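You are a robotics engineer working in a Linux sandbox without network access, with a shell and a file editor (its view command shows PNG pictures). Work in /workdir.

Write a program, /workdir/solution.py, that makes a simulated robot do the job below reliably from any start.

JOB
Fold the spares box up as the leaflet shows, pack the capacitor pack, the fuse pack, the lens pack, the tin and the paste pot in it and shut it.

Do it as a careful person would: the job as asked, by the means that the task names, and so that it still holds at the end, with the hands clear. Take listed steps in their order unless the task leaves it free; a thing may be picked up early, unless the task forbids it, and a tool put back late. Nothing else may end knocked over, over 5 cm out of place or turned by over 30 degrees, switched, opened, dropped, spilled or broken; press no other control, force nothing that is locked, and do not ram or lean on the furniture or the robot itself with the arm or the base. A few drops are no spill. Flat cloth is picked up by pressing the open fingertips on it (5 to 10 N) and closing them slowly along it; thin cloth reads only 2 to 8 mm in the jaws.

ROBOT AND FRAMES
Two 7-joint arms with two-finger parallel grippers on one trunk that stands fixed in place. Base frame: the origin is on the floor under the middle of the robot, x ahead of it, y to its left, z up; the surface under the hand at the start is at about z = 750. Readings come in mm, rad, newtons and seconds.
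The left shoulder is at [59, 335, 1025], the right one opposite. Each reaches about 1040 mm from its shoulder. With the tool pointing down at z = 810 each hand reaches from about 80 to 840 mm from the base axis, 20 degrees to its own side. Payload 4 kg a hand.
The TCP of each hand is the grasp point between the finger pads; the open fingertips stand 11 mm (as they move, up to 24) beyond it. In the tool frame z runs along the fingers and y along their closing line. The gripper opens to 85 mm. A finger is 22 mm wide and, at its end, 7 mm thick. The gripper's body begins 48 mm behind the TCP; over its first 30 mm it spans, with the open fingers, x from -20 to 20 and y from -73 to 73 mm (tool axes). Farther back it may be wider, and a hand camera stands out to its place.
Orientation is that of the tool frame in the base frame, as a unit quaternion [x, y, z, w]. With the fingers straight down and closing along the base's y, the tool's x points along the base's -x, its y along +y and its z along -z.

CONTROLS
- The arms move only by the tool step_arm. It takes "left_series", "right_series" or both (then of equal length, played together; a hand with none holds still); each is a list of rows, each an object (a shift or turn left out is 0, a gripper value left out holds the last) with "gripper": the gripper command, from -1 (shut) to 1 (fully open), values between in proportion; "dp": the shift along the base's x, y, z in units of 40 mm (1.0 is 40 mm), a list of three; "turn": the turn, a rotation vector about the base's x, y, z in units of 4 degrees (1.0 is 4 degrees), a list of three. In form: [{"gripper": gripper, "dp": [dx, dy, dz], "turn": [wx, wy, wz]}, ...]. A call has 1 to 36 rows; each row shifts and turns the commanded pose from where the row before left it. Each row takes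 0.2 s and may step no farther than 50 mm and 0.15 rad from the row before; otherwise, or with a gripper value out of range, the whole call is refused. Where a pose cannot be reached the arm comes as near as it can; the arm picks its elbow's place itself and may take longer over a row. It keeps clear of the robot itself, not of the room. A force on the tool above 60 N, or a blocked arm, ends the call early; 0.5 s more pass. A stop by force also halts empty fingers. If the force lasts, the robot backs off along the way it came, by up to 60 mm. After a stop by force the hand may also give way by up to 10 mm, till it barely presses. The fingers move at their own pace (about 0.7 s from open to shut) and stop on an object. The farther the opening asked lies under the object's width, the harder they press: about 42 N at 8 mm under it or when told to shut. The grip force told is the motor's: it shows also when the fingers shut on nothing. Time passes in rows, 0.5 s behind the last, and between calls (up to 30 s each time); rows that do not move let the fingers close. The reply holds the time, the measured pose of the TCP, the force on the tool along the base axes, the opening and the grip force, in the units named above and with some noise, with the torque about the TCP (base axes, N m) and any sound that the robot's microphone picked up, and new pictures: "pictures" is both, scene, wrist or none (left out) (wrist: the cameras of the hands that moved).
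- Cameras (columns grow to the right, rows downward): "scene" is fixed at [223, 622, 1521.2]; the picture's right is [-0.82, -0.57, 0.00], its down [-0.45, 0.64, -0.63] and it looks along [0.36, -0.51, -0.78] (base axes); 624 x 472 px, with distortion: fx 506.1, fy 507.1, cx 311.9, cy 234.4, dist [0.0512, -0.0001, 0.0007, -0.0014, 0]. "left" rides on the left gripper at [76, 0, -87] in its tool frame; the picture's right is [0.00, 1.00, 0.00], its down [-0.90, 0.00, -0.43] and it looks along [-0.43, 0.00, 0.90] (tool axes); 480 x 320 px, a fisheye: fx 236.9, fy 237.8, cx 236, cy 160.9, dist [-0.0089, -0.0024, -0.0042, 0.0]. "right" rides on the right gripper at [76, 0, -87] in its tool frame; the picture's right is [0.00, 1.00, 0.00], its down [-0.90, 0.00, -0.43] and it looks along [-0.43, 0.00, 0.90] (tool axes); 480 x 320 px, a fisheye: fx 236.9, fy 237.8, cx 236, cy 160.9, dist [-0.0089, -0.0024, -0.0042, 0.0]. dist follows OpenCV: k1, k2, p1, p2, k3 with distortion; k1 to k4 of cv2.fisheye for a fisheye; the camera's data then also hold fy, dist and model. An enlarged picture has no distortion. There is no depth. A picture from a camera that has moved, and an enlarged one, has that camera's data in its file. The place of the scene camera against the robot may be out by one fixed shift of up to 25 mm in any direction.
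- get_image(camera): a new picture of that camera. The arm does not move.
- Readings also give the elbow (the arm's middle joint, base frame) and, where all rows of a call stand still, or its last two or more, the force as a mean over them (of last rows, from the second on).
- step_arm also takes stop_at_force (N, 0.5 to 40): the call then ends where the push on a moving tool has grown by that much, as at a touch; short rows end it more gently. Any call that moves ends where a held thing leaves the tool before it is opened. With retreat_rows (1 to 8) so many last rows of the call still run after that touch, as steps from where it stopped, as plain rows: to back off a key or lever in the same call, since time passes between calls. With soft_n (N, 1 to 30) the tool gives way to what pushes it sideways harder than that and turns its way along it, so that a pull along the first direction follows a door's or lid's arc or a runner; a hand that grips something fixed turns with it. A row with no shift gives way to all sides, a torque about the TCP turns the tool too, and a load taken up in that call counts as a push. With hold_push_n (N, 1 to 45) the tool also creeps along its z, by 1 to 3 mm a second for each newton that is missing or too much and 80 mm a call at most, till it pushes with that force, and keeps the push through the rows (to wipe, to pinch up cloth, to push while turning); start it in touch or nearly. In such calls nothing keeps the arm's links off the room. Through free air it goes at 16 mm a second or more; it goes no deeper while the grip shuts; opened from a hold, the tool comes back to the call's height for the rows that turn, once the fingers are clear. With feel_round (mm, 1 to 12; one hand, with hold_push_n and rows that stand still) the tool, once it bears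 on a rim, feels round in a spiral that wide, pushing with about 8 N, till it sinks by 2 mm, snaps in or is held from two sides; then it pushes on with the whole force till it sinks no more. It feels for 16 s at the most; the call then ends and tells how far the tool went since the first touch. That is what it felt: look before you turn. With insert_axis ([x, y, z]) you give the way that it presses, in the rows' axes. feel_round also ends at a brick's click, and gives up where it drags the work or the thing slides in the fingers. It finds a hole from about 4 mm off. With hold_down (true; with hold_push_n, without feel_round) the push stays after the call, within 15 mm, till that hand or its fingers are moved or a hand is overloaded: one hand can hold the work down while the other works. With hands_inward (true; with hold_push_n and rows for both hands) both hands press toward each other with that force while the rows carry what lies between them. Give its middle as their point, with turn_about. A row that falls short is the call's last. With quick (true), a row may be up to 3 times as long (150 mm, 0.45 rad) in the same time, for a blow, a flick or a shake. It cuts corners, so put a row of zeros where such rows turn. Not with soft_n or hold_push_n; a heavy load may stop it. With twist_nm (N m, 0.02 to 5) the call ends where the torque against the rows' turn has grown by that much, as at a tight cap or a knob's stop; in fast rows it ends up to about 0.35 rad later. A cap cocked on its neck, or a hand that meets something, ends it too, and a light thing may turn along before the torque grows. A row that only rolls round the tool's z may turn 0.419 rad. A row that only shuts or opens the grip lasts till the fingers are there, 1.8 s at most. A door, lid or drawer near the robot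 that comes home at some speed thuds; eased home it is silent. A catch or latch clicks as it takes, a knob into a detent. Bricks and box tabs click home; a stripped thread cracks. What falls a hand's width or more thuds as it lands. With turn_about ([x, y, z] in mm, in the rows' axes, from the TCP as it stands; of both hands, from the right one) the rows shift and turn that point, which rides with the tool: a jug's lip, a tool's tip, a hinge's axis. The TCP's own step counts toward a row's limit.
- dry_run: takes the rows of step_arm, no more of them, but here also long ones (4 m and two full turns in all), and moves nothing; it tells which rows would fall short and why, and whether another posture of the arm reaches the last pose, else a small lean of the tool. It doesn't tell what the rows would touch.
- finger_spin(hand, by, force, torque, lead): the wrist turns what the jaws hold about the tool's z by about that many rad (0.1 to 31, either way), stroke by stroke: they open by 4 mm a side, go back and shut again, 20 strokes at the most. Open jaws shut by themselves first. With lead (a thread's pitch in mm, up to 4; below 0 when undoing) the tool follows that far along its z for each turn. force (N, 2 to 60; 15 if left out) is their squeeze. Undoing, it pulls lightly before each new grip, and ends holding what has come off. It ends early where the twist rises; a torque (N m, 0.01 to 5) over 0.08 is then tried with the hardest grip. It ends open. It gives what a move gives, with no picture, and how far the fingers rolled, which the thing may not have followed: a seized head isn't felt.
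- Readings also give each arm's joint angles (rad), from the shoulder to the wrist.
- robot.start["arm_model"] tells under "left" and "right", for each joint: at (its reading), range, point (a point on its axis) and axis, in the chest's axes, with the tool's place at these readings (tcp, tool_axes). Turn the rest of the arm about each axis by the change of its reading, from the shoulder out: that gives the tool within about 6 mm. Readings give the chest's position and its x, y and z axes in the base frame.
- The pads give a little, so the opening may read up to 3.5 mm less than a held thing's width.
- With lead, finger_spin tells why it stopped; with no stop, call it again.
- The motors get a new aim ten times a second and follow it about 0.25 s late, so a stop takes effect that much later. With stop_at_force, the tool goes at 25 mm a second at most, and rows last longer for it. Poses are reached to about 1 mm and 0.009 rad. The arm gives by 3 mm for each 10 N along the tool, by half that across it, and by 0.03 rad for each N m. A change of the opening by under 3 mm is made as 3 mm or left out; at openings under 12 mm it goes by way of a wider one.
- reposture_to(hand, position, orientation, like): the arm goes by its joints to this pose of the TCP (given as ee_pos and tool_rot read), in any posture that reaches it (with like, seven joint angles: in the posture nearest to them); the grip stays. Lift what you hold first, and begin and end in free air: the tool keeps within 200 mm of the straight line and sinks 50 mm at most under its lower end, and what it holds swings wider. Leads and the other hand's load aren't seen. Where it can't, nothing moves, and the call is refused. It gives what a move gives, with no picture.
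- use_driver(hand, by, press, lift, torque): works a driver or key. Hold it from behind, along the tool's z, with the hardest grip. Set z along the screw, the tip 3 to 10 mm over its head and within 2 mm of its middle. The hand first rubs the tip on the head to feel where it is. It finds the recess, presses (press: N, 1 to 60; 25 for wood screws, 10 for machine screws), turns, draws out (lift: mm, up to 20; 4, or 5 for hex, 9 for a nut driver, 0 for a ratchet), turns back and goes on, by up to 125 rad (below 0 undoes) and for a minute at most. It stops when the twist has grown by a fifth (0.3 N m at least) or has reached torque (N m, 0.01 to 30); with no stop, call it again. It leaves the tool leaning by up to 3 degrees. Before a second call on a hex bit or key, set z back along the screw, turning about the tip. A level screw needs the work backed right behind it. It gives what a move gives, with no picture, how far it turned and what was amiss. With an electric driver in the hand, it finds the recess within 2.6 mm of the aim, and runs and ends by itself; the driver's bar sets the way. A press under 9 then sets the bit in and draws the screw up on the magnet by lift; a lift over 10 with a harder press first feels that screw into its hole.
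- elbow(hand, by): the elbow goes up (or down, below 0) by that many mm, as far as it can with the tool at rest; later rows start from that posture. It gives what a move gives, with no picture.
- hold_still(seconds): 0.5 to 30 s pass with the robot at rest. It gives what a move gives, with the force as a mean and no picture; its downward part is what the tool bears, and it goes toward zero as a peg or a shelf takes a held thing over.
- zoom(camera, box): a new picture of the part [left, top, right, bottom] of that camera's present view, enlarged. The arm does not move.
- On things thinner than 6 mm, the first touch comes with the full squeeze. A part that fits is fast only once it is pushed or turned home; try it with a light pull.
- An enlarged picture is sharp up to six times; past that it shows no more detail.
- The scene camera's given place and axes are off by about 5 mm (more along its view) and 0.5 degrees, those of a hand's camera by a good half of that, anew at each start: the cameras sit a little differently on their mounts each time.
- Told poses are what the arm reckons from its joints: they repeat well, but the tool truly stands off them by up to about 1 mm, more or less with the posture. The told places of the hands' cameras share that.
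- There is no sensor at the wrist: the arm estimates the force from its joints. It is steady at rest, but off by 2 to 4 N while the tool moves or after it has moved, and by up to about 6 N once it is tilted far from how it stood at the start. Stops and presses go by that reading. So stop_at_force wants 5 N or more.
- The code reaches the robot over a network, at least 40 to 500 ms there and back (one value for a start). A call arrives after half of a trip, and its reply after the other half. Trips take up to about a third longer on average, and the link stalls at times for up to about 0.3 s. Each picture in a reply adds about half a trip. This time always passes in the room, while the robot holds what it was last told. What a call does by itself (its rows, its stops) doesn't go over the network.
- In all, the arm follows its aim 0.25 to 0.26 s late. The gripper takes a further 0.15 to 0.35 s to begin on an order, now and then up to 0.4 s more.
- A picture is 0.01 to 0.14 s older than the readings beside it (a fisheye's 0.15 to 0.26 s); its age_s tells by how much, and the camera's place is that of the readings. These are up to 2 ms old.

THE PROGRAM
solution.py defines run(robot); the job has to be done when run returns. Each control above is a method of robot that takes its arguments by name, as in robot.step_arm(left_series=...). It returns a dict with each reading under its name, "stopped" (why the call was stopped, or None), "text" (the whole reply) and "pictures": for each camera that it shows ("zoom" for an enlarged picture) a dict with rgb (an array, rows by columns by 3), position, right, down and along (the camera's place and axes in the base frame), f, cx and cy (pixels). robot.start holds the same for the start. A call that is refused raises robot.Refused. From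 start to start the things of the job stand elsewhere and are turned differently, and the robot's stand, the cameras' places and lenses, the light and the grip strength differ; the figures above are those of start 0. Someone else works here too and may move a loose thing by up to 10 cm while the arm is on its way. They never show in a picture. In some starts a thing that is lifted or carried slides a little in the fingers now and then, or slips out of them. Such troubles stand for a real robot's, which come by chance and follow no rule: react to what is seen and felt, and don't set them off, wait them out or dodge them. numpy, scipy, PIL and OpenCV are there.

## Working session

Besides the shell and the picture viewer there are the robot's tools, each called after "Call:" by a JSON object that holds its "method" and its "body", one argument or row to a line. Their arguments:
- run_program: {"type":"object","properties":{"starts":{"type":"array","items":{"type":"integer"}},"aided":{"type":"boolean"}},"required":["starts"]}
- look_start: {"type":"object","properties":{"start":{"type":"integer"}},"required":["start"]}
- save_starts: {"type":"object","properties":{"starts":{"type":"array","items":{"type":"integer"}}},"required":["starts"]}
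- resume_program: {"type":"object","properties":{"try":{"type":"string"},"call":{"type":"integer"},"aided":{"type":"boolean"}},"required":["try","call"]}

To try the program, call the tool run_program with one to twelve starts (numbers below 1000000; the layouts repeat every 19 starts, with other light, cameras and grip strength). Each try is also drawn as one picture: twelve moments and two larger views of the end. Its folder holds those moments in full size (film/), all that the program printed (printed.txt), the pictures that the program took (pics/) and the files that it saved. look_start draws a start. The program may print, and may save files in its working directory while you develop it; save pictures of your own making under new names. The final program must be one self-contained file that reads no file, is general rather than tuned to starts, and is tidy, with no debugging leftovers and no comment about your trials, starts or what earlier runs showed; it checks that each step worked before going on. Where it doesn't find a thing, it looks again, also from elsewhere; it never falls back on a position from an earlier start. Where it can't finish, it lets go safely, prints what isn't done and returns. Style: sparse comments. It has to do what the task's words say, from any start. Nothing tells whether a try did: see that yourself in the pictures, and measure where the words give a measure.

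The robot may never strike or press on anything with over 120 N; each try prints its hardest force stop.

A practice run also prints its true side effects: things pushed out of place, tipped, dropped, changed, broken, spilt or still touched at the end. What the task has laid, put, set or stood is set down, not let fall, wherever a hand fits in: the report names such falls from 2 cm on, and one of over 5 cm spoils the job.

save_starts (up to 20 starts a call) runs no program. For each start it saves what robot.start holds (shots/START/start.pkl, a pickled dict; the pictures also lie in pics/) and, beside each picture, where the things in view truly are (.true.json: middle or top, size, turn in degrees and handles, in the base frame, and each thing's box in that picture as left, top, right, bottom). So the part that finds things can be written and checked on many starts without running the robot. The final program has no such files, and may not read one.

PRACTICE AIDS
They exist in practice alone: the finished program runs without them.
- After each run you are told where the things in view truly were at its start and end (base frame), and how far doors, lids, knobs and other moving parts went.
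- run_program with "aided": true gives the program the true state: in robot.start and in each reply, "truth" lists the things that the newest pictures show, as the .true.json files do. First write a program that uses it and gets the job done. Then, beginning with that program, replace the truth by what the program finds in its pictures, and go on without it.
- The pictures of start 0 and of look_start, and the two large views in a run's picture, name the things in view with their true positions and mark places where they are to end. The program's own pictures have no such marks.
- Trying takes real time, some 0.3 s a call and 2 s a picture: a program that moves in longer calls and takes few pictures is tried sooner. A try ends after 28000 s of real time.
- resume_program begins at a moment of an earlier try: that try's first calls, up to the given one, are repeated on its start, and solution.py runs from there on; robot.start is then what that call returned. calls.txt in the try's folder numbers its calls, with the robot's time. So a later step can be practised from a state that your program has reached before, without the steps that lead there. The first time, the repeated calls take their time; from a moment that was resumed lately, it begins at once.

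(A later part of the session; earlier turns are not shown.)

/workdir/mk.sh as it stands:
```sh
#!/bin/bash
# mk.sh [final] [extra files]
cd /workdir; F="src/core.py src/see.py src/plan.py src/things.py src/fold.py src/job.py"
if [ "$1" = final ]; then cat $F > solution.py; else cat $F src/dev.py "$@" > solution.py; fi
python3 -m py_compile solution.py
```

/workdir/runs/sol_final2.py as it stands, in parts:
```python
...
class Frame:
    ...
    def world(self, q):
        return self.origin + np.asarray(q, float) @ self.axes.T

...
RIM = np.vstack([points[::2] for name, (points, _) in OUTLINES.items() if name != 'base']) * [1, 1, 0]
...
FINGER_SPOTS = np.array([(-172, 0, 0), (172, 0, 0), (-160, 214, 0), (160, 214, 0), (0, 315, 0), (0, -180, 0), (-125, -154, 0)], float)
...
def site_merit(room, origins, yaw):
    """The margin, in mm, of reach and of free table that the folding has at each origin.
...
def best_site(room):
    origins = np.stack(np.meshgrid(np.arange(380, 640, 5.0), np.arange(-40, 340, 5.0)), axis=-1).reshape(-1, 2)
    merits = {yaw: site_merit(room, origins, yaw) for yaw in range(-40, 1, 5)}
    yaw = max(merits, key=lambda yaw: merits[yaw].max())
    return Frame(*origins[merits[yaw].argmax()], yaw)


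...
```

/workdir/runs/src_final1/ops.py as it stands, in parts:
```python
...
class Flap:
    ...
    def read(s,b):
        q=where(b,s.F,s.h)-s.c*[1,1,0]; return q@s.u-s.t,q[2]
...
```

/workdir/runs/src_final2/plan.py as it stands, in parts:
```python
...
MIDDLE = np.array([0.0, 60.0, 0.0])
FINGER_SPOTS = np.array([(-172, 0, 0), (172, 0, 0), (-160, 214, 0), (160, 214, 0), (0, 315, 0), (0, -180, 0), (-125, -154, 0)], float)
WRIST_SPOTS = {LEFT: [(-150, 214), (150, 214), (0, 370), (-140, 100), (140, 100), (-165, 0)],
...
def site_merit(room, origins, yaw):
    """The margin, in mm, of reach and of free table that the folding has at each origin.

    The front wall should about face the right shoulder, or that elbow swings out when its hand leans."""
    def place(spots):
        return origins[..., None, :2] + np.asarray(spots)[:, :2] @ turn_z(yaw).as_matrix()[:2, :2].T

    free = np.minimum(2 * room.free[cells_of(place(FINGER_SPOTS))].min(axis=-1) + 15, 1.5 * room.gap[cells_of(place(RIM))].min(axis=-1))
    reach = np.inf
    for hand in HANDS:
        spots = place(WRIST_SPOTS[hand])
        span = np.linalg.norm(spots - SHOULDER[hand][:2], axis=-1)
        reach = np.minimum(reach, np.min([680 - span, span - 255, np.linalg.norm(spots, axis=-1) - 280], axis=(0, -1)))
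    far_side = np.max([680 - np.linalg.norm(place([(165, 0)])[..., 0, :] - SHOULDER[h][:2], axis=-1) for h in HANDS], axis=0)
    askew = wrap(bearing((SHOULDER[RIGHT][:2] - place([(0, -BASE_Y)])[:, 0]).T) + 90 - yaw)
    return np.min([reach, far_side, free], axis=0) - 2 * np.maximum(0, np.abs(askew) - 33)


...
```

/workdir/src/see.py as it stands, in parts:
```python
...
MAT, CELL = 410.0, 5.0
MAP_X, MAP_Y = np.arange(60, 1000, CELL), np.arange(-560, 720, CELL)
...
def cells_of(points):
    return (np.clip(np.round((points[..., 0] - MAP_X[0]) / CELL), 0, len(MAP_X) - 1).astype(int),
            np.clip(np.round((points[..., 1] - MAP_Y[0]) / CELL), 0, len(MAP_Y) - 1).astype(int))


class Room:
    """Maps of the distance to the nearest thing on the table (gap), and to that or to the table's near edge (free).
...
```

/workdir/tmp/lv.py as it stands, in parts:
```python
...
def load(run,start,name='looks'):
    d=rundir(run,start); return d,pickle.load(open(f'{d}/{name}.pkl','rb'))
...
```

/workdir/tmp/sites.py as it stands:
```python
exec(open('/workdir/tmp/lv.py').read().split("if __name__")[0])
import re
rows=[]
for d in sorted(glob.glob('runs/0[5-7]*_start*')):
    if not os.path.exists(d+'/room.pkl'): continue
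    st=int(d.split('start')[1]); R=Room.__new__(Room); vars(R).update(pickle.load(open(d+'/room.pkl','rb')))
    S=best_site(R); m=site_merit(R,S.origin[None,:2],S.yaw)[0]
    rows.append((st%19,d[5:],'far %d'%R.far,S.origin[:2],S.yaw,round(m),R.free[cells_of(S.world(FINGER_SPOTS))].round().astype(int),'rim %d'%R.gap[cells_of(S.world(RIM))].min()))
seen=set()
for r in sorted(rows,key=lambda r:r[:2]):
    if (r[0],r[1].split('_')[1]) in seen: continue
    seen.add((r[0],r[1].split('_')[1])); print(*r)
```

Call:
{"method": "run_program", "body": {
  "starts": [514,515,761,721,763,750],
  "aided": true
}}

```text
start 514: the program ran to its end; ended at 768 s after 464 calls; force stops 0; side effects: none; picture: runs/073_start514/film.png
truly, at the start (base frame, mm): spares box middle [515.0, 3.0, 752.0], turned 12.0 degrees; capacitor pack middle [471.0, -404.0, 767.0], turned 168.0 degrees; spares box inside top [515.0, 5.0, 753.0], turned 12.0 degrees; fuse pack middle [529.0, -241.0, 764.0], turned 175.0 degrees; lens pack middle [454.0, -315.0, 765.0], turned 166.0 degrees; tin middle [520.0, -326.0, 764.0], turned 177.0 degrees; paste pot middle [460.0, -230.0, 766.0], turned 177.0 degrees; spares box left side middle [394.0, -23.0, 752.0], turned to 0.0 degrees (shut 90.0, open 0.0); spares box left back ear middle [374.0, 68.0, 752.0], turned to 0.0 degrees (shut 90.0, open 0.0); spares box left front ear middle [415.0, -118.0, 752.0], turned to -0.0 degrees (shut 90.0, open 0.0); spares box back wall middle [495.0, 95.0, 752.0], turned to -0.0 degrees (shut 90.0, open 0.0); spares box left lid wing middle [365.0, 161.0, 752.0], turned to 0.0 degrees (shut 90.0, open 0.0); spares box front wall middle [535.0, -89.0, 752.0], turned to -0.0 degrees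 (shut 90.0, open 0.0); black parts tray middle [484.0, -320.0, 755.0], turned 171.0 degrees; spares box wall top middle [541.0, -114.0, 752.0], turned to -0.0 degrees (shut 90.0, open 0.0); spares box lid middle [477.0, 182.0, 752.0], turned to -0.0 degrees (shut 90.0, open 0.0)
truly, at the end (base frame, mm): spares box inside top [481.0, 92.0, 753.0], turned -21.0 degrees; black parts tray middle [484.0, -320.0, 755.0], turned 171.0 degrees; yellow cloth middle [704.0, 422.0, 772.0], its own corners [[594.0, 391.0, 751.0], [717.0, 386.0, 751.0], [748.0, 503.0, 751.0], [675.0, 368.0, 772.0]], 18% lying open; spares box back wall middle [507.0, 159.0, 774.0], turned to 87.2 degrees (shut 90.0, open 0.0); spares box wall top middle [456.0, 27.0, 797.0], turned to 90.7 degrees (shut 90.0, open 0.0); spares box left side middle [386.0, 127.0, 774.0], turned to 90.1 degrees (shut 90.0, open 0.0); spares box front wall middle [455.0, 24.0, 774.0], turned to 89.3 degrees (shut 90.0, open 0.0)
truly, parts that move: spares box left side turns from 90 (shut) to 0 (open) degrees: 0 at the start, 0 to 158.7 on the way, 90.1 at the end; spares box left back ear turns from 90 (shut) to 0 (open) degrees: 0 at the start, -72 to 162.6 on the way, 89.4 at the end; spares box left front ear turns from 90 (shut) to 0 (open) degrees: -0 at the start, -72 to 157.4 on the way, 89.6 at the end; spares box back wall turns from 90 (shut) to 0 (open) degrees: -0 at the start, -0.2 to 90.6 on the way, 87.2 at the end; spares box left lid wing turns from 90 (shut) to 0 (open) degrees: 0 at the start, 0 to 157 on the way, 90.4 at the end; spares box front wall turns from 90 (shut) to 0 (open) degrees: -0 at the start, -0 to 90.6 on the way, 89.3 at the end; spares box wall top turns from 90 (shut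) to 0 (open) degrees: -0 at the start, -0 to 98.5 on the way, 90.7 at the end; spares box lid turns from 90 (shut) to 0 (open) degrees: -0 at the start, -0.1 to 93.2 on the way, 93.2 at the end

start 515: the program ran to its end; ended at 784 s after 403 calls; force stops 0; side effects: none; picture: runs/073_start515/film.png
truly, at the start (base frame, mm): spares box middle [338.0, 40.0, 752.0], turned -99.0 degrees; capacitor pack middle [493.0, -219.0, 767.0], turned -62.0 degrees; spares box inside top [340.0, 40.0, 753.0], turned -99.0 degrees; fuse pack middle [330.0, -279.0, 764.0], turned -55.0 degrees; lens pack middle [435.0, -289.0, 765.0], turned -64.0 degrees; tin middle [401.0, -231.0, 764.0], turned -53.0 degrees; paste pot middle [366.0, -338.0, 766.0], turned -53.0 degrees; spares box back wall middle [431.0, 26.0, 752.0], turned to -0.0 degrees (shut 90.0, open 0.0); spares box right side middle [319.0, -83.0, 752.0], turned to 0.0 degrees (shut 90.0, open 0.0); spares box right back ear middle [412.0, -96.0, 752.0], turned to 0.0 degrees (shut 90.0, open 0.0); spares box lid middle [519.0, 13.0, 752.0], turned to -0.0 degrees (shut 90.0, open 0.0); spares box front wall middle [245.0, 54.0, 752.0], turned to -0.0 degrees (shut 90.0, open 0.0); spares box right lid wing middle [505.0, -100.0, 752.0], turned to 0.0 degrees (shut 90.0, open 0.0); spares box right front ear middle [224.0, -68.0, 752.0], turned to -0.0 degrees (shut 90.0, open 0.0); spares box left side middle [356.0, 163.0, 752.0], turned to 0.0 degrees (shut 90.0, open 0.0); spares box wall top middle [219.0, 58.0, 752.0], turned to -0.0 degrees (shut 90.0, open 0.0)
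truly, at the end (base frame, mm): spares box inside top [468.0, 110.0, 753.0], turned -15.0 degrees; black parts tray middle [419.0, -262.0, 755.0], turned -59.0 degrees; yellow cloth middle [654.0, 422.0, 772.0], its own corners [[544.0, 391.0, 751.0], [667.0, 386.0, 751.0], [698.0, 503.0, 751.0], [625.0, 368.0, 772.0]], 18% lying open; spares box back wall middle [486.0, 178.0, 774.0], turned to 87.2 degrees (shut 90.0, open 0.0); spares box left lid wing middle [374.0, 138.0, 779.0], turned to 87.7 degrees (shut 90.0, open 0.0); spares box left side middle [369.0, 134.0, 774.0], turned to 90.1 degrees (shut 90.0, open 0.0); spares box lid middle [469.0, 115.0, 796.0], turned to 93.2 degrees (shut 90.0, open 0.0)
truly, parts that move: spares box back wall turns from 90 (shut) to 0 (open) degrees: -0 at the start, -0.3 to 90.6 on the way, 87.2 at the end; spares box right side turns from 90 (shut) to 0 (open) degrees: 0 at the start, 0 to 158.8 on the way, 90.5 at the end; spares box right back ear turns from 90 (shut) to 0 (open) degrees: 0 at the start, -72.3 to 160.9 on the way, 89.4 at the end; spares box lid turns from 90 (shut) to 0 (open) degrees: -0 at the start, -0.1 to 93.2 on the way, 93.2 at the end; spares box front wall turns from 90 (shut) to 0 (open) degrees: -0 at the start, -0 to 90.6 on the way, 89.4 at the end; spares box right lid wing turns from 90 (shut) to 0 (open) degrees: 0 at the start, 0 to 153.2 on the way, 88.5 at the end; spares box right front ear turns from 90 (shut) to 0 (open) degrees: -0 at the start, -72.4 to 158.8 on the way, 89.6 at the end; spares box left side turns from 90 (shut) to 0 (open) degrees: 0 at the start, 0 to 157.3 on the way, 90.1 at the end

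start 761: the program ran to its end; ended at 757 s after 423 calls; force stops 0; side effects: none; picture: runs/073_start761/film.png
truly, at the start (base frame, mm): spares box middle [515.0, 3.0, 752.0], turned 12.0 degrees; capacitor pack middle [471.0, -404.0, 767.0], turned 168.0 degrees; spares box inside top [515.0, 5.0, 753.0], turned 12.0 degrees; fuse pack middle [528.0, -241.0, 764.0], turned 175.0 degrees; lens pack middle [454.0, -315.0, 765.0], turned 166.0 degrees; tin middle [520.0, -326.0, 764.0], turned 177.0 degrees; paste pot middle [460.0, -230.0, 766.0], turned 177.0 degrees; spares box left side middle [394.0, -23.0, 752.0], turned to 0.0 degrees (shut 90.0, open 0.0); spares box left back ear middle [374.0, 68.0, 752.0], turned to 0.0 degrees (shut 90.0, open 0.0); spares box left front ear middle [415.0, -118.0, 752.0], turned to -0.0 degrees (shut 90.0, open 0.0); spares box back wall middle [495.0, 95.0, 752.0], turned to -0.0 degrees (shut 90.0, open 0.0); spares box left lid wing middle [365.0, 161.0, 752.0], turned to 0.0 degrees (shut 90.0, open 0.0); spares box front wall middle [535.0, -89.0, 752.0], turned to -0.0 degrees (shut 90.0, open 0.0); spares box wall top middle [541.0, -114.0, 752.0], turned to -0.0 degrees (shut 90.0, open 0.0); spares box inner wall middle [546.0, -139.0, 752.0], turned to 0.0 degrees (shut 90.0, open 0.0); black parts tray middle [484.0, -320.0, 755.0], turned 171.0 degrees
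truly, at the end (base frame, mm): spares box inside top [480.0, 91.0, 753.0], turned -21.0 degrees; black parts tray middle [484.0, -320.0, 755.0], turned 171.0 degrees; yellow cloth middle [704.0, 422.0, 772.0], its own corners [[594.0, 391.0, 751.0], [718.0, 385.0, 751.0], [748.0, 502.0, 751.0], [675.0, 368.0, 772.0]], 18% lying open; spares box back wall middle [505.0, 157.0, 774.0], turned to 87.1 degrees (shut 90.0, open 0.0); spares box wall top middle [455.0, 25.0, 797.0], turned to 87.6 degrees (shut 90.0, open 0.0); spares box left side middle [384.0, 125.0, 774.0], turned to 89.6 degrees (shut 90.0, open 0.0); spares box front wall middle [454.0, 22.0, 774.0], turned to 89.4 degrees (shut 90.0, open 0.0)
truly, parts that move: spares box left side turns from 90 (shut) to 0 (open) degrees: 0 at the start, 0 to 156.5 on the way, 89.6 at the end; spares box left back ear turns from 90 (shut) to 0 (open) degrees: 0 at the start, -64.7 to 161.2 on the way, 89.3 at the end; spares box left front ear turns from 90 (shut) to 0 (open) degrees: -0 at the start, -64.7 to 160.4 on the way, 89.6 at the end; spares box back wall turns from 90 (shut) to 0 (open) degrees: -0 at the start, -0.3 to 90.6 on the way, 87.1 at the end; spares box left lid wing turns from 90 (shut) to 0 (open) degrees: 0 at the start, 0 to 155.3 on the way, 89.5 at the end; spares box front wall turns from 90 (shut) to 0 (open) degrees: -0 at the start, -0 to 90.6 on the way, 89.4 at the end; spares box wall top turns from 90 (shut) to 0 (open) degrees: -0 at the start, -0 to 98.6 on the way, 87.6 at the end; spares box inner wall turns from 90 (shut) to 0 (open) degrees: 0 at the start, 0 to 108.9 on the way, 92.9 at the end

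start 721: the program ran to its end; ended at 723 s after 408 calls; force stops 0; side effects: none; picture: runs/073_start721/film.png
truly, at the start (base frame, mm): spares box middle [534.0, 122.0, 752.0], turned 28.0 degrees; capacitor pack middle [502.0, -171.0, 767.0], turned 12.0 degrees; spares box inside top [533.0, 123.0, 753.0], turned 28.0 degrees; fuse pack middle [516.0, -343.0, 764.0], turned 19.0 degrees; lens pack middle [554.0, -245.0, 765.0], turned 10.0 degrees; tin middle [489.0, -262.0, 764.0], turned 21.0 degrees; paste pot middle [583.0, -325.0, 766.0], turned 21.0 degrees; spares box back wall middle [490.0, 205.0, 752.0], turned to -0.0 degrees (shut 90.0, open 0.0); spares box front wall middle [578.0, 38.0, 752.0], turned to -0.0 degrees (shut 90.0, open 0.0); spares box right side middle [644.0, 180.0, 752.0], turned to 0.0 degrees (shut 90.0, open 0.0); spares box left side middle [424.0, 64.0, 752.0], turned to -0.0 degrees (shut 90.0, open 0.0); black parts tray middle [524.0, -253.0, 755.0], turned 15.0 degrees; spares box wall top middle [590.0, 15.0, 752.0], turned to 0.0 degrees (shut 90.0, open 0.0); spares box right back ear middle [600.0, 262.0, 752.0], turned to 0.0 degrees (shut 90.0, open 0.0); spares box left back ear middle [381.0, 147.0, 752.0], turned to 0.0 degrees (shut 90.0, open 0.0); spares box lid middle [449.0, 284.0, 752.0], turned to -0.0 degrees (shut 90.0, open 0.0)
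truly, at the end (base frame, mm): spares box inside top [480.0, 92.0, 753.0], turned -21.0 degrees; black parts tray middle [524.0, -253.0, 755.0], turned 15.0 degrees; yellow cloth middle [704.0, 472.0, 772.0], its own corners [[594.0, 441.0, 751.0], [717.0, 436.0, 751.0], [748.0, 553.0, 751.0], [675.0, 418.0, 772.0]], 18% lying open; spares box back wall middle [505.0, 158.0, 774.0], turned to 87.2 degrees (shut 90.0, open 0.0); spares box left lid wing middle [390.0, 130.0, 779.0], turned to 89.2 degrees (shut 90.0, open 0.0); spares box wall top middle [454.0, 26.0, 797.0], turned to 89.1 degrees (shut 90.0, open 0.0); spares box left side middle [384.0, 127.0, 774.0], turned to 89.5 degrees (shut 90.0, open 0.0); spares box front wall middle [453.0, 23.0, 774.0], turned to 89.4 degrees (shut 90.0, open 0.0)
truly, parts that move: spares box back wall turns from 90 (shut) to 0 (open) degrees: -0 at the start, -0.4 to 90.6 on the way, 87.2 at the end; spares box front wall turns from 90 (shut) to 0 (open) degrees: -0 at the start, -0 to 90.6 on the way, 89.4 at the end; spares box right side turns from 90 (shut) to 0 (open) degrees: 0 at the start, 0 to 159.4 on the way, 90 at the end; spares box left side turns from 90 (shut) to 0 (open) degrees: -0 at the start, -0 to 158.6 on the way, 89.5 at the end; spares box wall top turns from 90 (shut) to 0 (open) degrees: 0 at the start, 0 to 99.2 on the way, 89.1 at the end; spares box right back ear turns from 90 (shut) to 0 (open) degrees: 0 at the start, -74.1 to 161.4 on the way, 89.4 at the end; spares box left back ear turns from 90 (shut) to 0 (open) degrees: 0 at the start, -71.7 to 160.1 on the way, 89.3 at the end; spares box lid turns from 90 (shut) to 0 (open) degrees: -0 at the start, -0.1 to 93.2 on the way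, 93.2 at the end

start 763: the program ran to its end; ended at 726 s after 414 calls; force stops 0; side effects: none; picture: runs/073_start763/film.png
truly, at the start (base frame, mm): spares box middle [343.0, 129.0, 752.0], turned -94.0 degrees; capacitor pack middle [403.0, -185.0, 767.0], turned 104.0 degrees; spares box inside top [344.0, 129.0, 753.0], turned -94.0 degrees; fuse pack middle [575.0, -163.0, 764.0], turned 111.0 degrees; lens pack middle [475.0, -130.0, 765.0], turned 102.0 degrees; tin middle [495.0, -193.0, 764.0], turned 113.0 degrees; paste pot middle [554.0, -97.0, 766.0], turned 113.0 degrees; spares box back wall middle [437.0, 122.0, 752.0], turned to -0.0 degrees (shut 90.0, open 0.0); spares box lid middle [525.0, 115.0, 752.0], turned to 0.0 degrees (shut 90.0, open 0.0); spares box right back ear middle [426.0, -2.0, 752.0], turned to 0.0 degrees (shut 90.0, open 0.0); spares box right lid wing middle [519.0, 1.0, 752.0], turned to 0.0 degrees (shut 90.0, open 0.0); black parts tray middle [484.0, -159.0, 755.0], turned 107.0 degrees; spares box right side middle [333.0, 5.0, 752.0], turned to 0.0 degrees (shut 90.0, open 0.0); spares box left back ear middle [446.0, 245.0, 752.0], turned to 0.0 degrees (shut 90.0, open 0.0); spares box left lid wing middle [537.0, 228.0, 752.0], turned to 0.0 degrees (shut 90.0, open 0.0); spares box lid flap middle [610.0, 108.0, 752.0], turned to 0.0 degrees (shut 90.0, open 0.0)
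truly, at the end (base frame, mm): spares box inside top [462.0, 121.0, 753.0], turned -16.0 degrees; black parts tray middle [484.0, -159.0, 755.0], turned 107.0 degrees; yellow cloth middle [654.0, 522.0, 772.0], its own corners [[544.0, 491.0, 751.0], [668.0, 485.0, 751.0], [698.0, 602.0, 751.0], [625.0, 468.0, 772.0]], 18% lying open; spares box back wall middle [482.0, 189.0, 774.0], turned to 87.2 degrees (shut 90.0, open 0.0); spares box left lid wing middle [370.0, 150.0, 779.0], turned to 90.7 degrees (shut 90.0, open 0.0); spares box left side middle [364.0, 147.0, 774.0], turned to 90.6 degrees (shut 90.0, open 0.0); spares box lid middle [463.0, 126.0, 796.0], turned to 93.2 degrees (shut 90.0, open 0.0)
truly, parts that move: spares box back wall turns from 90 (shut) to 0 (open) degrees: -0 at the start, -0.3 to 90.6 on the way, 87.2 at the end; spares box lid turns from 90 (shut) to 0 (open) degrees: 0 at the start, -0.1 to 93.2 on the way, 93.2 at the end; spares box right back ear turns from 90 (shut) to 0 (open) degrees: 0 at the start, -71.2 to 158.4 on the way, 89.3 at the end; spares box right lid wing turns from 90 (shut) to 0 (open) degrees: 0 at the start, 0 to 152.7 on the way, 88.4 at the end; spares box right side turns from 90 (shut) to 0 (open) degrees: 0 at the start, 0 to 158.4 on the way, 89.4 at the end; spares box left back ear turns from 90 (shut) to 0 (open) degrees: 0 at the start, -70.7 to 162 on the way, 89.4 at the end; spares box left lid wing turns from 90 (shut) to 0 (open) degrees: 0 at the start, 0 to 156.5 on the way, 90.7 at the end; spares box lid flap turns from 90 (shut) to 0 (open) degrees: 0 at the start, -1.2 to 101.1 on the way, 86.1 at the end

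start 750: the program ran to its end; ended at 735 s after 406 calls; force stops 0; side effects: none; picture: runs/073_start750/film.png
truly, at the start (base frame, mm): spares box middle [425.0, 140.0, 752.0], turned -33.0 degrees; capacitor pack middle [446.0, -188.0, 767.0], turned -65.0 degrees; spares box inside top [426.0, 142.0, 753.0], turned -33.0 degrees; fuse pack middle [281.0, -240.0, 764.0], turned -58.0 degrees; lens pack middle [386.0, -255.0, 765.0], turned -67.0 degrees; tin middle [354.0, -196.0, 764.0], turned -56.0 degrees; paste pot middle [314.0, -301.0, 766.0], turned -56.0 degrees; spares box right front ear middle [475.0, -9.0, 752.0], turned to -0.0 degrees (shut 90.0, open 0.0); spares box right side middle [528.0, 72.0, 752.0], turned to -0.0 degrees (shut 90.0, open 0.0); spares box front wall middle [373.0, 62.0, 752.0], turned to -0.0 degrees (shut 90.0, open 0.0); spares box wall top middle [358.0, 40.0, 752.0], turned to -0.0 degrees (shut 90.0, open 0.0); spares box inner wall middle [344.0, 19.0, 752.0], turned to 0.0 degrees (shut 90.0, open 0.0); spares box right back ear middle [580.0, 150.0, 752.0], turned to 0.0 degrees (shut 90.0, open 0.0); spares box back wall middle [477.0, 219.0, 752.0], turned to -0.0 degrees (shut 90.0, open 0.0); spares box left front ear middle [268.0, 128.0, 752.0], turned to 0.0 degrees (shut 90.0, open 0.0); spares box left side middle [321.0, 209.0, 752.0], turned to 0.0 degrees (shut 90.0, open 0.0)
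truly, at the end (base frame, mm): spares box inside top [467.0, 114.0, 753.0], turned -16.0 degrees; black parts tray middle [371.0, -227.0, 755.0], turned -62.0 degrees; yellow cloth middle [654.0, 472.0, 772.0], its own corners [[544.0, 441.0, 751.0], [667.0, 436.0, 751.0], [698.0, 553.0, 751.0], [625.0, 418.0, 772.0]], 18% lying open; spares box back wall middle [487.0, 182.0, 774.0], turned to 87.2 degrees (shut 90.0, open 0.0); spares box left lid wing middle [375.0, 144.0, 779.0], turned to 92.1 degrees (shut 90.0, open 0.0); spares box left side middle [370.0, 141.0, 774.0], turned to 91.0 degrees (shut 90.0, open 0.0); spares box lid middle [469.0, 120.0, 796.0], turned to 92.9 degrees (shut 90.0, open 0.0)
truly, parts that move: spares box right front ear turns from 90 (shut) to 0 (open) degrees: -0 at the start, -71.6 to 155.7 on the way, 89.6 at the end; spares box right side turns from 90 (shut) to 0 (open) degrees: -0 at the start, -0 to 158.6 on the way, 90 at the end; spares box front wall turns from 90 (shut) to 0 (open) degrees: -0 at the start, -0 to 90.6 on the way, 89.4 at the end; spares box wall top turns from 90 (shut) to 0 (open) degrees: -0 at the start, -0 to 99.3 on the way, 85 at the end; spares box inner wall turns from 90 (shut) to 0 (open) degrees: 0 at the start, 0 to 108.9 on the way, 94.3 at the end; spares box right back ear turns from 90 (shut) to 0 (open) degrees: 0 at the start, -71.5 to 160.6 on the way, 89.4 at the end; spares box back wall turns from 90 (shut) to 0 (open) degrees: -0 at the start, -0.1 to 90.6 on the way, 87.2 at the end; spares box left front ear turns from 90 (shut) to 0 (open) degrees: 0 at the start, -69.8 to 157.2 on the way, 89.6 at the end
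```

```bash
cd /workdir; ./mk.sh final; for s in 514 515 761 721 763 750; do echo "== $s"; cat runs/073_start$s/printed.txt | head -3; grep -E "TROUBLE|CLEAR|EASE|ELBOW" runs/073_start$s/out.txt; grep -oE ' q[0-9.,]+' runs/073_start$s/out.txt | awk -F'[q,]' '{print $NF}' | sort -n | head -5 | tr '\n' ' '; echo; done; echo; grep -vE "^  note" runs/073_start514/out.txt | cut -c1-170 | head -120
```

```text
== 514
  ELBOW c14 right 72->47
  ELBOW c20 left 116->67
  TROUBLE c324: it slipped out
  ELBOW c372 right 82->59
  ELBOW c438 right 94->68
0.73 0.76 0.78 0.80 0.81 
== 515
  ELBOW c14 right 103->61
  ELBOW c155 right 101->46
  ELBOW c244 left 74->47
0.69 0.69 0.70 0.80 0.81 
== 761
  ELBOW c12 left 75->56
  ELBOW c81 right 67->51
  ELBOW c161 right 76->51
  ELBOW c397 right 81->57
0.68 0.76 0.80 0.89 0.89 
== 721
  ELBOW c79 right 72->55
  ELBOW c382 right 86->64
0.72 0.83 0.84 0.85 0.88 
== 763
  ELBOW c13 right 74->50
  ELBOW c43 left 144->74
  ELBOW c56 left 75->56
  ELBOW c57 right 146->68
  ELBOW c160 right 73->48
0.61 0.74 0.84 0.85 0.85 
== 750
  ELBOW c3 right 102->58
  ELBOW c12 left 80->57
  ELBOW c338 right 56->55
0.70 0.74 0.78 0.82 0.86 

new s0 c0 t0 at [0. 0.] 0
  ELBOW c14 right 72->47
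   #0 c17 lrl q0.46,0.15,0.90,0.89,0.08,0.25,0.95 mv [515.9   2.1] 12.2 err [ 0.4 -1.1] -0.0  (2.4s)
raise_side[1] s1 c17 t24 at [516.   2.] 12
  ELBOW c20 left 116->67
   #1 c23 rl q0.97 mv [-0.3  0.8] 0.1 err [ 0.  -0.3] 0.0  (0.2s)
   #2 c41 l q0.87,0.84 mv [-1.1  0.1] -0.5 err [-1.7 -0.1] -0.4 s- 96/93 fe- -43/-39 be- -38/-39 (0.3s)
slide_to_site s2 c41 t69 at [514.   3.] 12
   #3 c46 l q0.81 mv [ 0.5 -0.7] 0.3 err [-1.2 -0.7] 0.1  (0.1s)
   #4 c54 l q0.90 mv [-0.1 -0.1] -0.0 err [-1.  -1.5] 0.1 s- 96/90 (0.1s)
raise_side[2] s3 c54 t95 at [475.  90.] -20
   #5 c58 rl q0.97 mv [0.8 0.1] -0.1 err [-0.3 -1.4] -0.0 s- 96/90 (0.2s)
   #6 c77 l q0.86,0.88 mv [-0.3 -0.1] -0.1 err [ 0.3 -1.6] 0.0 s- 96/90 s+ 94/93 fe+ -42/-38 be+ -41/-38 (0.2s)
fold_ear[1, -1] s4 c77 t136 at [475.  90.] -20
   #7 c85 lr q0.90 mv [0.2 1.1] -0.2 err [ 0.5 -0.5] -0.1 s- 96/90 (0.1s)
   #8 c93 r q0.99,0.99 mv [ 1.1 -0.9] 0.0 err [ 1.2 -1.5] 0.1 s- 96/90 s+ 86/86 fe+ 83/80 (0.2s)
fold_ear[-1, -1] s5 c93 t169 at [477.  90.] -20
   #9 c96 r q0.97 mv [-0.7 -0.1] 0.2 err [ 0.5 -1.6] 0.2 s- 96/90 (0.1s)
   #10 c101 r q0.93,0.93 mv [-0.3  0.2] 0.0 err [ 0.2 -1.4] 0.3 s- 86/87 fe- 83/81 (0.2s)
lift_front s6 c101 t184 at [476.  90.] -20
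   #11 c106 lr q0.87 mv [ 0.5 -0.4] -0.1 err [ 0.7 -1.8] 0.2  (0.1s)
   #12 c120 r q0.94,0.94 mv [1.2 0.7] 0.3 err [ 1.  -1.2] -0.1 fw 32/31 (0.2s)
curl_front s7 c120 t208 at [477.  90.] -20
   #13 c125 lr q0.89 mv [-0.3 -0.5] 0.2 err [ 0.7 -1.7] 0.1  (0.2s)
   #14 c143 r q0.99,0.98 mv [-0.1 -1. ] 0.3 err [ 0.  -2.4] 0.3 fw 52/50 wt 57/55 iw 32/30 s- 91/92 fe- 88/88 s+ 91/90 fe+ 88/87 (0.2s)
lock_front s8 c143 t246 at [476.  88.] -19
   #15 c146 r q0.99 mv [0. 0.] -0.1 err [ 0.  -2.4] 0.3  (0.1s)
   #16 c158 r q0.95,0.95 mv [0.6 1. ] -0.0 err [ 0.4 -1.5] 0.4 fw 90/90 wt 80/78 iw 100/100 (0.2s)
   #17 c164 rl q0.91 mv [-0.7  0.2] -0.3 err [-0.2 -1.3] 0.1  (0.1s)
fold_ear[-1, 1] s9 c168 t284 at [477.  90.] -20
   #18 c171 l q0.86 mv [-0.4  0.2] -0.1 err [-0.6 -1. ] -0.0 wt 80/90 iw 100/89 (0.1s)
   #19 c176 l q0.93,0.84 mv [-0.9 -0.2] -0.1 err [-1.3 -1.7] -0.2 wt 80/91 iw 100/88 be- 83/84 (0.2s)
fold_ear[1, 1] s10 c176 t297 at [475.  90.] -20
   #20 c179 l q0.80 mv [1.4 0.2] -0.1 err [ 0.1 -1.5] -0.2 wt 80/91 iw 100/88 (0.2s)
   #21 c184 l q0.89,0.90 mv [ 0.5 -0. ] 0.3 err [ 0.6 -1.6] 0.1 wt 80/91 iw 100/88 be+ 83/86 (0.3s)
lift_back s11 c184 t312 at [477.  90.] -20
   #22 c189 rl q0.94 mv [0.2 1.4] 0.0 err [ 0.6 -0.1] 0.2 wt 80/91 iw 100/88 (0.2s)
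   #23 c205 l q0.84,0.88 mv [ 2.  -0.4] -0.8 err [ 0.7 -1.1] 0.4 wt 80/91 iw 100/88 bw 27/30 l 6 be- 87/85 (0.2s)
fold_tuck[('wing', -1)] s12 c205 t340 at [480.  90.] -21
   #24 c210 rl q0.73 mv [-2.9  0.2] -1.1 err [-2. -1.] -0.5  (0.2s)
   #25 c219 l q0.96,1.00 mv [1.3 1.5] 0.7 err [-0.7 -0.3] 0.0 b 26/30 l 0/3 (0.2s)
   #26 c222 l q0.93 mv [ 0.1 -0.3] -0.0 err [-0.5 -0.6] -0.0  (0.1s)
   #27 c234 l q0.87,0.82 mv [-0.8  0.7] -0.3 err [-1.3  0.1] -0.3 w- 91/92 (0.4s)
fold_tuck[('wing', 1)] s13 c234 t383 at [478.  93.] -21
   #28 c237 l q0.92 mv [1.2 0.7] -0.2 err [-0.1  0.8] -0.5  (0.2s)
   #29 c249 l q0.87,0.86 mv [-1.3 -1.6] -0.8 err [-1.4 -0.8] -1.4 w+ 92/88 (0.4s)
fold_tuck['flap'] s14 c249 t410 at [478.  92.] -22
   #30 c253 l q0.93 mv [0.9 1.3] 1.2 err [-0.4  0.5] -0.1  (0.2s)
   #31 c264 l q0.88,0.90 mv [-1.   0.2] -0.4 err [-2.3  0.3] -0.5 f 47/47 (0.3s)
unpin_lid s15 c264 t433 at [478.  93.] -22
   #32 c270 lr q0.84,0.87 mv [ 3. -2.] 0.6 err [ 1.  -0.4] -0.1 b 0 wt 80/91 iw 100/88 l 7 (0.5s)
pack['capacitor pack'] s16 c270 t446 at [481.  90.] -21
   i0 c277 cap 0.40 7,27 | cap~ 0.40 7,29 | fus 0.84 -0,-1 | fus~ 0.51 -2,-1 | len 0.87 -0,-0 | len~ 0.58 1,1 | tin 1.01 -0,0 | pas 0.89 1,-1 | pas~ 0.58 1,-1 | pas~~ 0.4
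   i1 c284 cap 0.00  | fus 0.27  | len 0.00  | tin 0.04  | pas 0.35 -11,23
   i2 c290 cap 0.72 1,-0 | cap~ 0.37 -4,-24 | fus 0.84 -1,-1 | len 0.87 1,-1 | tin 0.98 -0,-0 | pas 0.90 1,-0
   i3 c293 cap 0.82 1,-0 | cap~ 0.53 4,-2 | fus 0.80 -0,-1 | len 0.73 1,-1 | tin 0.93 -0,-0 | pas 0.80 -0,-0
   i4 c296 cap 0.78 2,-0 | cap~ 0.54 7,-2 | fus 0.77 -0,0 | len 0.25  | tin 0.90 -0,-0 | pas 0.77 1,-0
   #33 c302 lr q0.83 mv [1.9 2.4] 0.7 err [2.8 1.9] 0.6 wt 80/91 iw 100/88 (0.2s)
   i5 c309 cap 0.68 1,1 | cap~ 0.45 1,2 | fus 0.25  | len 0.00  | tin 0.03  | pas 0.03 
pack['fuse pack'] s17 c309 t517 at [483.  92.] -20
   i6 c313 cap 0.00  | fus 0.92 -1,-0 | fus~ 0.72 2,-0 | len 0.30 4,-25 | tin 0.99 1,1 | pas 0.82 1,-1
   i7 c316 cap 0.00  | fus 0.87 -1,-0 | fus~ 0.75 4,-2 | len 0.05  | tin 0.98 1,-1 | pas 0.80 1,-1
   #34 c324 lr q0.83 mv [-2.3 -0.7] -0.5 err [0.5 1.4] 0.3 wt 80/91 iw 100/88 (0.3s)
  TROUBLE c324: it slipped out
   #35 c343 lrl q0.91,0.92,0.92 mv [-0.5 -1. ] -0.1 err [0.1 0.4] 0.2 wt 80/91 iw 100/88 (2.5s)
pack['fuse pack'] s17 c343 t569 at [480.  91.] -21
   i8 c350 cap 0.00  | fus 0.81 1,-2 | fus~ 0.60 4,-2 | fus~~ 0.36 13,-8 | len 0.85 1,-1 | tin 1.00 -1,1 | pas 0.90 1,-1
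   i9 c353 cap 0.00  | fus 0.93 0,1 | fus~ 0.76 2,3 | len 0.00  | tin 0.03  | pas 0.03 
   i10 c356 cap 0.00  | fus 0.90 1,2 | fus~ 0.74 4,5 | len 0.00  | tin 0.04  | pas 0.03 
   #36 c362 lr q0.76 mv [1.3 0.1] 0.2 err [1.4 0.5] 0.4 wt 80/91 iw 100/88 (0.3s)
   i11 c369 cap 0.69 -1,-1 | fus 0.77 1,-0 | fus~ 0.54 2,1 | len 0.00  | tin 0.06  | pas 0.09 
pack['lens pack'] s18 c369 t612 at [481.  91.] -21
  ELBOW c372 right 82->59
   i12 c374 cap 0.00  | fus 0.01  | len 0.87 2,-1 | len~ 0.68 3,-1 | tin 0.84 0,1 | pas 0.84 0,-1
   i13 c378 cap 0.00  | fus 0.00  | len 0.82 -1,0 | len~ 0.68 3,-1 | tin 0.80 0,-1 | pas 0.84 0,-1
   #37 c384 lr q0.87 mv [ 1.6 -0.3] 0.3 err [2.9 0. ] 0.6 wt 80/91 iw 100/88 (0.3s)
   i14 c391 cap 0.70 1,0 | fus 0.74 1,-1 | len 0.87 0,1 | len~ 0.70 0,2 | tin 0.13  | pas 0.00 
pack['tin'] s19 c391 t647 at [483.  90.] -20
   i15 c395 cap 0.00  | fus 0.03  | len 0.00  | tin 0.95 0,1 | pas 0.86 0,-1
   i16 c398 cap 0.00  | fus 0.01  | len 0.00  | tin 0.92 -1,0 | pas 0.88 1,0
   #38 c404 lr q0.81 mv [-0.2  1.4] -0.2 err [2.7 1.4] 0.4 wt 80/91 iw 100/88 (0.3s)
   i17 c411 cap 0.76 2,0 | fus 0.65 2,1 | len 0.35 25,-1 | tin 0.61 1,-0 | pas 0.00 
pack['paste pot'] s20 c411 t680 at [483.  91.] -20
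   i18 c415 cap 0.00  | fus 0.01  | len 0.00  | tin 0.09  | pas 0.89 1,-1 | pas~ 0.67 1,2
   i19 c418 cap 0.00  | fus 0.03  | len 0.00  | tin 0.18  | pas 0.83 -0,0 | pas~ 0.63 1,3 | pas~~ 0.35 3,14
   #39 c424 lr q0.87 mv [-0.1 -1.3] 0.0 err [2.6 0.1] 0.4 wt 80/91 iw 100/88 (0.2s)
   i20 c431 cap 0.70 2,-0 | fus 0.74 2,0 | len 0.86 1,0 | tin 0.78 1,-1 | pas 0.91 -0,1 | pas~ 0.65 1,3
check_packing s21 c431 t711 at [482.  90.] -20
   #40 c435 lr q0.78 mv [-1.7  0.5] -0.3 err [0.8 0.6] 0.1 wt 80/91 iw 100/88 (0.3s)
   i21 c436 cap 0.69 0,-1 | cap~ 0.37 2,-1 | fus 0.69 2,1 | fus~ 0.55 3,1 | len 0.84 1,1 | len~ 0.63 1,4 | tin 0.85 -0,-0 | pas 0.88 -0,0 | pas~ 0.64 -0,3
shut_lid s22 c436 t716 at [481.  91.] -21
  ELBOW c438 right 94->68
   #41 c441 rl q0.95 mv [-0.7 -3.1] -0.2 err [ 0.2 -2.5] -0.0 wt 80/91 iw 100/88 (0.2s)
   #42 c460 lr q0.82,0.82 mv [-0.1 -0.1] -0.1 err [-0.   0.2] 0.1 wt 80/91 iw 100/88 bw 86/87 l 90/93 f 86/86 (0.5s)
```

```bash
cd /workdir && grep -vE "^  note" runs/073_start515/out.txt | cut -c1-170 | grep -nE -A4 "slide_to_site|fold_tuck\['flap" ; python3 - <<'E'
exec(open('/workdir/tmp/lv.py').read().split("if __name__")[0])
ims=[]
for d in ('055_start116','073_start515'):
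    R=Room.__new__(Room); vars(R).update(pickle.load(open(f'runs/{d}/room.pkl','rb'))); S=best_site(R)
    print(d,S.origin,S.yaw,site_merit(R,S.origin[None,:2],S.yaw),R.free[cells_of(S.world(FINGER_SPOTS))].round(), R.free[cells_of(np.array([544.,391]))])
    z=3; im=cv2.resize(np.uint8(np.clip(R.free*3+90*(R.free>0),0,255)),None,fx=z,fy=z,interpolation=0); im=np.dstack([im]*3)
    P=lambda p:(int((p[1]-MAP_Y[0])/CELL*z+1),int((p[0]-MAP_X[0])/CELL*z+1))
    for p in S.world(RIM): cv2.circle(im,P(p),1,(255,0,0),-1)
    for p in S.world(FINGER_SPOTS): cv2.circle(im,P(p),3,(0,160,0),-1)
    for p in ((544,391),(667,386),(698,503),(625,368)): cv2.circle(im,P(p),3,(0,0,255),-1)
    ims.append(im)
cv2.imwrite('tmp/a.png',np.hstack(ims))
E
```

```text
7:slide_to_site s2 c40 t84 at [337.  40.] -99
8-   #3 c45 l q0.94 mv [-0.5  0.5] -0.2 err [-0.6 -1. ] -0.3  (0.1s)
9-   #4 c54 l q0.98 mv [-0.4 -1.7] -0.1 err [-0.8 -1.2] -0.1  (0.1s)
10-raise_side[2] s3 c54 t117 at [459. 108.] -15
11-   #5 c58 lr q0.96 mv [1.  1.1] -0.0 err [ 0.2 -0.1] -0.1  (0.1s)
--
47:fold_tuck['flap'] s14 c242 t466 at [463. 109.] -17
48-  ELBOW c244 left 74->47
49-   #30 c246 l q0.70 mv [-3.  -0.3] 0.1 err [-5.3 -1.5] -1.6  (0.2s)
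50-   #31 c257 l q0.67,0.54,0.53,0.69 mv [2.9 1.5] 0.5 err [-3.8  1.5] -1.1 f 35/50 (0.8s)
51-unpin_lid s15 c257 t494 at [463. 111.] -16
055_start116 [470.  80. 750.] -10.0 [22.5] [126.  35. 155.  10.  26.  62. 135.] 7.0
073_start515 [460. 110. 750.] -15.0 [23.] [103.  50. 161.   5.  11. 101. 134.] 10.984499
```

View /workdir/tmp/a.png

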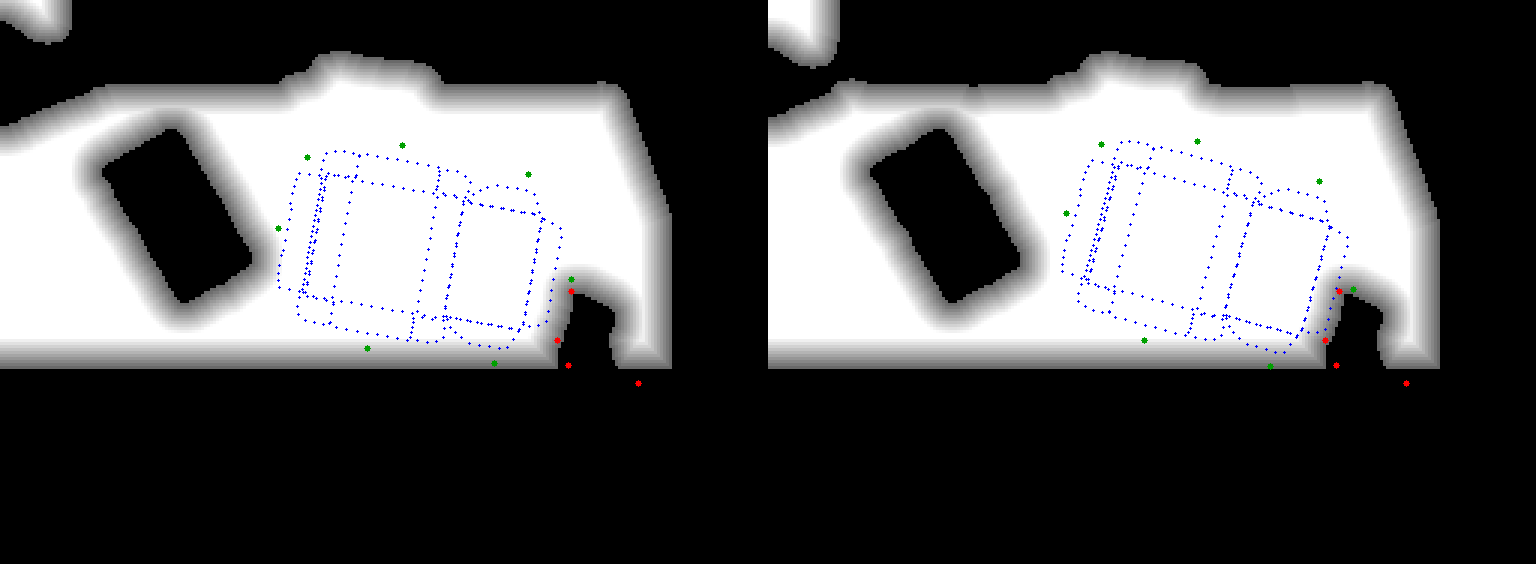

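```bash
cd /workdir && python3 tmp/sites.py > tmp/s_before.txt; python3 - <<'E'
s=open('src/plan.py').read()
s=s.replace("FINGER_SPOTS = np.array([(-172, 0, 0), (172, 0, 0), (-160, 214, 0), (160, 214, 0), (0, 315, 0), (0, -180, 0), (-125, -154, 0)], float)",
"FINGER_SPOTS = np.array([(x, y, 0.0) for x, y in ((-172, 0), (172, 0), (-160, 214), (160, 214), (0, 305), (0, 328), (0, -180), (-125, -154))])")
open('src/plan.py','w').write(s)
E
python3 tmp/sites.py > tmp/s_after.txt; paste -d'\n' tmp/s_before.txt tmp/s_after.txt | awk 'NR%2{a=$0;k=$5$6$7;next} {if($5$6$7!=k){print "B",a; print "A",$0}}'; grep -E "^(1|2|9) " tmp/s_after.txt; awk 'length>140{print FILENAME": "FNR": "length}' src/{core,see,plan,things,fold,job}.py
```

```text
1 051_start115 far 690 [475.  90.] -20.0 32 [ 70  90 155  25  32  15 114  60] rim 46
1 062_start134 far 690 [475.  90.] -20.0 32 [ 70  90 155  25  32  15 114  62] rim 46
1 065_start153 far 690 [475.  90.] -20.0 32 [ 70  90 155  25  32  15 110  60] rim 45
1 073_start514 far 695 [475.  90.] -20.0 32 [ 70  95 155  30  32  15 110  60] rim 46
1 073_start761 far 690 [475.  90.] -20.0 32 [ 72  90 156  25  28  15 109  61] rim 42
2 055_start116 far 640 [470.  80.] -10.0 23 [126  35 155  10  29  25  62 135] rim 32
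2 073_start515 far 640 [460. 110.] -15.0 23 [103  50 161   5  10  11 101 134] rim 17
9 066_start161 far 640 [460. 110.] -15.0 23 [100  50 166   5  42  21  53 105] rim 30
9 073_start750 far 640 [460. 110.] -15.0 23 [100  50 165   5  42  21  54 105] rim 30
src/plan.py: 7: 142
```

```bash
cd /workdir && cp runs/src_final2/plan.py src/plan.py && python3 - <<'E'
s=open('src/plan.py').read()
s=s.replace("""    free = np.minimum(2 * room.free[cells_of(place(FINGER_SPOTS))].min(axis=-1) + 15, 1.5 * room.gap[cells_of(place(RIM))].min(axis=-1))
""","""    fingers = np.minimum(room.free[cells_of(place(FINGER_SPOTS))], 30)
    free = np.minimum(2 * fingers.min(axis=-1) + 15, 1.5 * room.gap[cells_of(place(RIM))].min(axis=-1))
""")
s=s.replace("    return np.min([reach, far_side, free], axis=0) - 2 * np.maximum(0, np.abs(askew) - 33)","    return np.min([reach, far_side, free], axis=0) + 0.5 * fingers.mean(axis=-1) - 2 * np.maximum(0, np.abs(askew) - 33)")
open('src/plan.py','w').write(s)
E
python3 tmp/sites.py > tmp/s_after.txt; paste -d'\n' tmp/s_before.txt tmp/s_after.txt | awk 'NR%2{a=$0;k=$5$6$7;next} {if($5$6$7!=k){print "B",a; print "A",$0}}'
```

```text
B 1 051_start115 far 690 [475.  90.] -20.0 32 [ 70  90 155  25  21 114  60] rim 46
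A 1 051_start115 far 690 [475.  85.] -20.0 46 [ 70  90 155  25  25 109  60] rim 50
B 1 062_start134 far 690 [475.  90.] -20.0 32 [ 70  90 155  25  21 114  62] rim 46
A 1 062_start134 far 690 [475.  85.] -20.0 46 [ 70  90 155  25  25 109  61] rim 50
B 1 065_start153 far 690 [475.  90.] -20.0 32 [ 70  90 155  25  21 110  60] rim 45
A 1 065_start153 far 690 [475.  85.] -20.0 46 [ 70  90 155  25  25 105  60] rim 49
B 1 073_start514 far 695 [475.  90.] -20.0 32 [ 70  95 155  30  21 110  60] rim 46
A 1 073_start514 far 695 [475.  85.] -20.0 46 [ 70  95 155  30  25 105  60] rim 50
B 1 073_start761 far 690 [475.  90.] -20.0 32 [ 72  90 156  25  18 109  61] rim 42
A 1 073_start761 far 690 [475.  85.] -15.0 46 [ 65  85 133  40  46  96  70] rim 46
B 2 073_start515 far 640 [460. 110.] -15.0 23 [103  50 161   5  11 101 134] rim 17
A 2 073_start515 far 640 [470.  80.] -10.0 36 [123  35 153  10  27  62 135] rim 35
B 8 066_start160 far 740 [455. 155.] -15.0 -3 [ -5 123  65 110 142  21   5] rim 5
A 8 066_start160 far 740 [480. 155.] -40.0 7 [ 55  60 198  35  95  74 -10] rim 5
B 13 066_start165 far 645 [435. 145.] -10.0 9 [ 70  75 120  50 109  21  90] rim 7
A 13 066_start165 far 645 [440. 150.] -15.0 23 [ 80  75 146  30 100  32  85] rim 10
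B 16 051_start111 far 740 [475.  90.] -20.0 32 [ 15 140 105  75  88 120  11] rim 52
A 16 051_start111 far 740 [475.  85.] -20.0 44 [ 15 140 106  75  91 121  14] rim 47
```

```bash
cd /workdir && ./mk.sh && python3 tmp/mock.py 1 2 8 13 2>&1 | tail -12; ./mk.sh final; cp solution.py runs/sol_final3.py; rm -rf runs/src_final3; cp -r src runs/src_final3; python3 -m pyflakes solution.py 2>&1 | head; awk 'length>140{print FNR": "length}' solution.py
```

```text
== 1 t527 ['[475.  85.] -15']
== 2 t517 ['[470.  80.] -10']
== 8 t520 ['[480. 155.] -40']
   unpin_lid   EASE 2 right at 0 of 1 unpin_lid 1327
   shut_lid   EASE -17 left at 2 of 5 approach 924
   shut_lid   EASE -5 left at 0 of 2 swing_lid 1373
== 13 t528 ['[440. 150.] -15']
python3.13: No module named pyflakes
```

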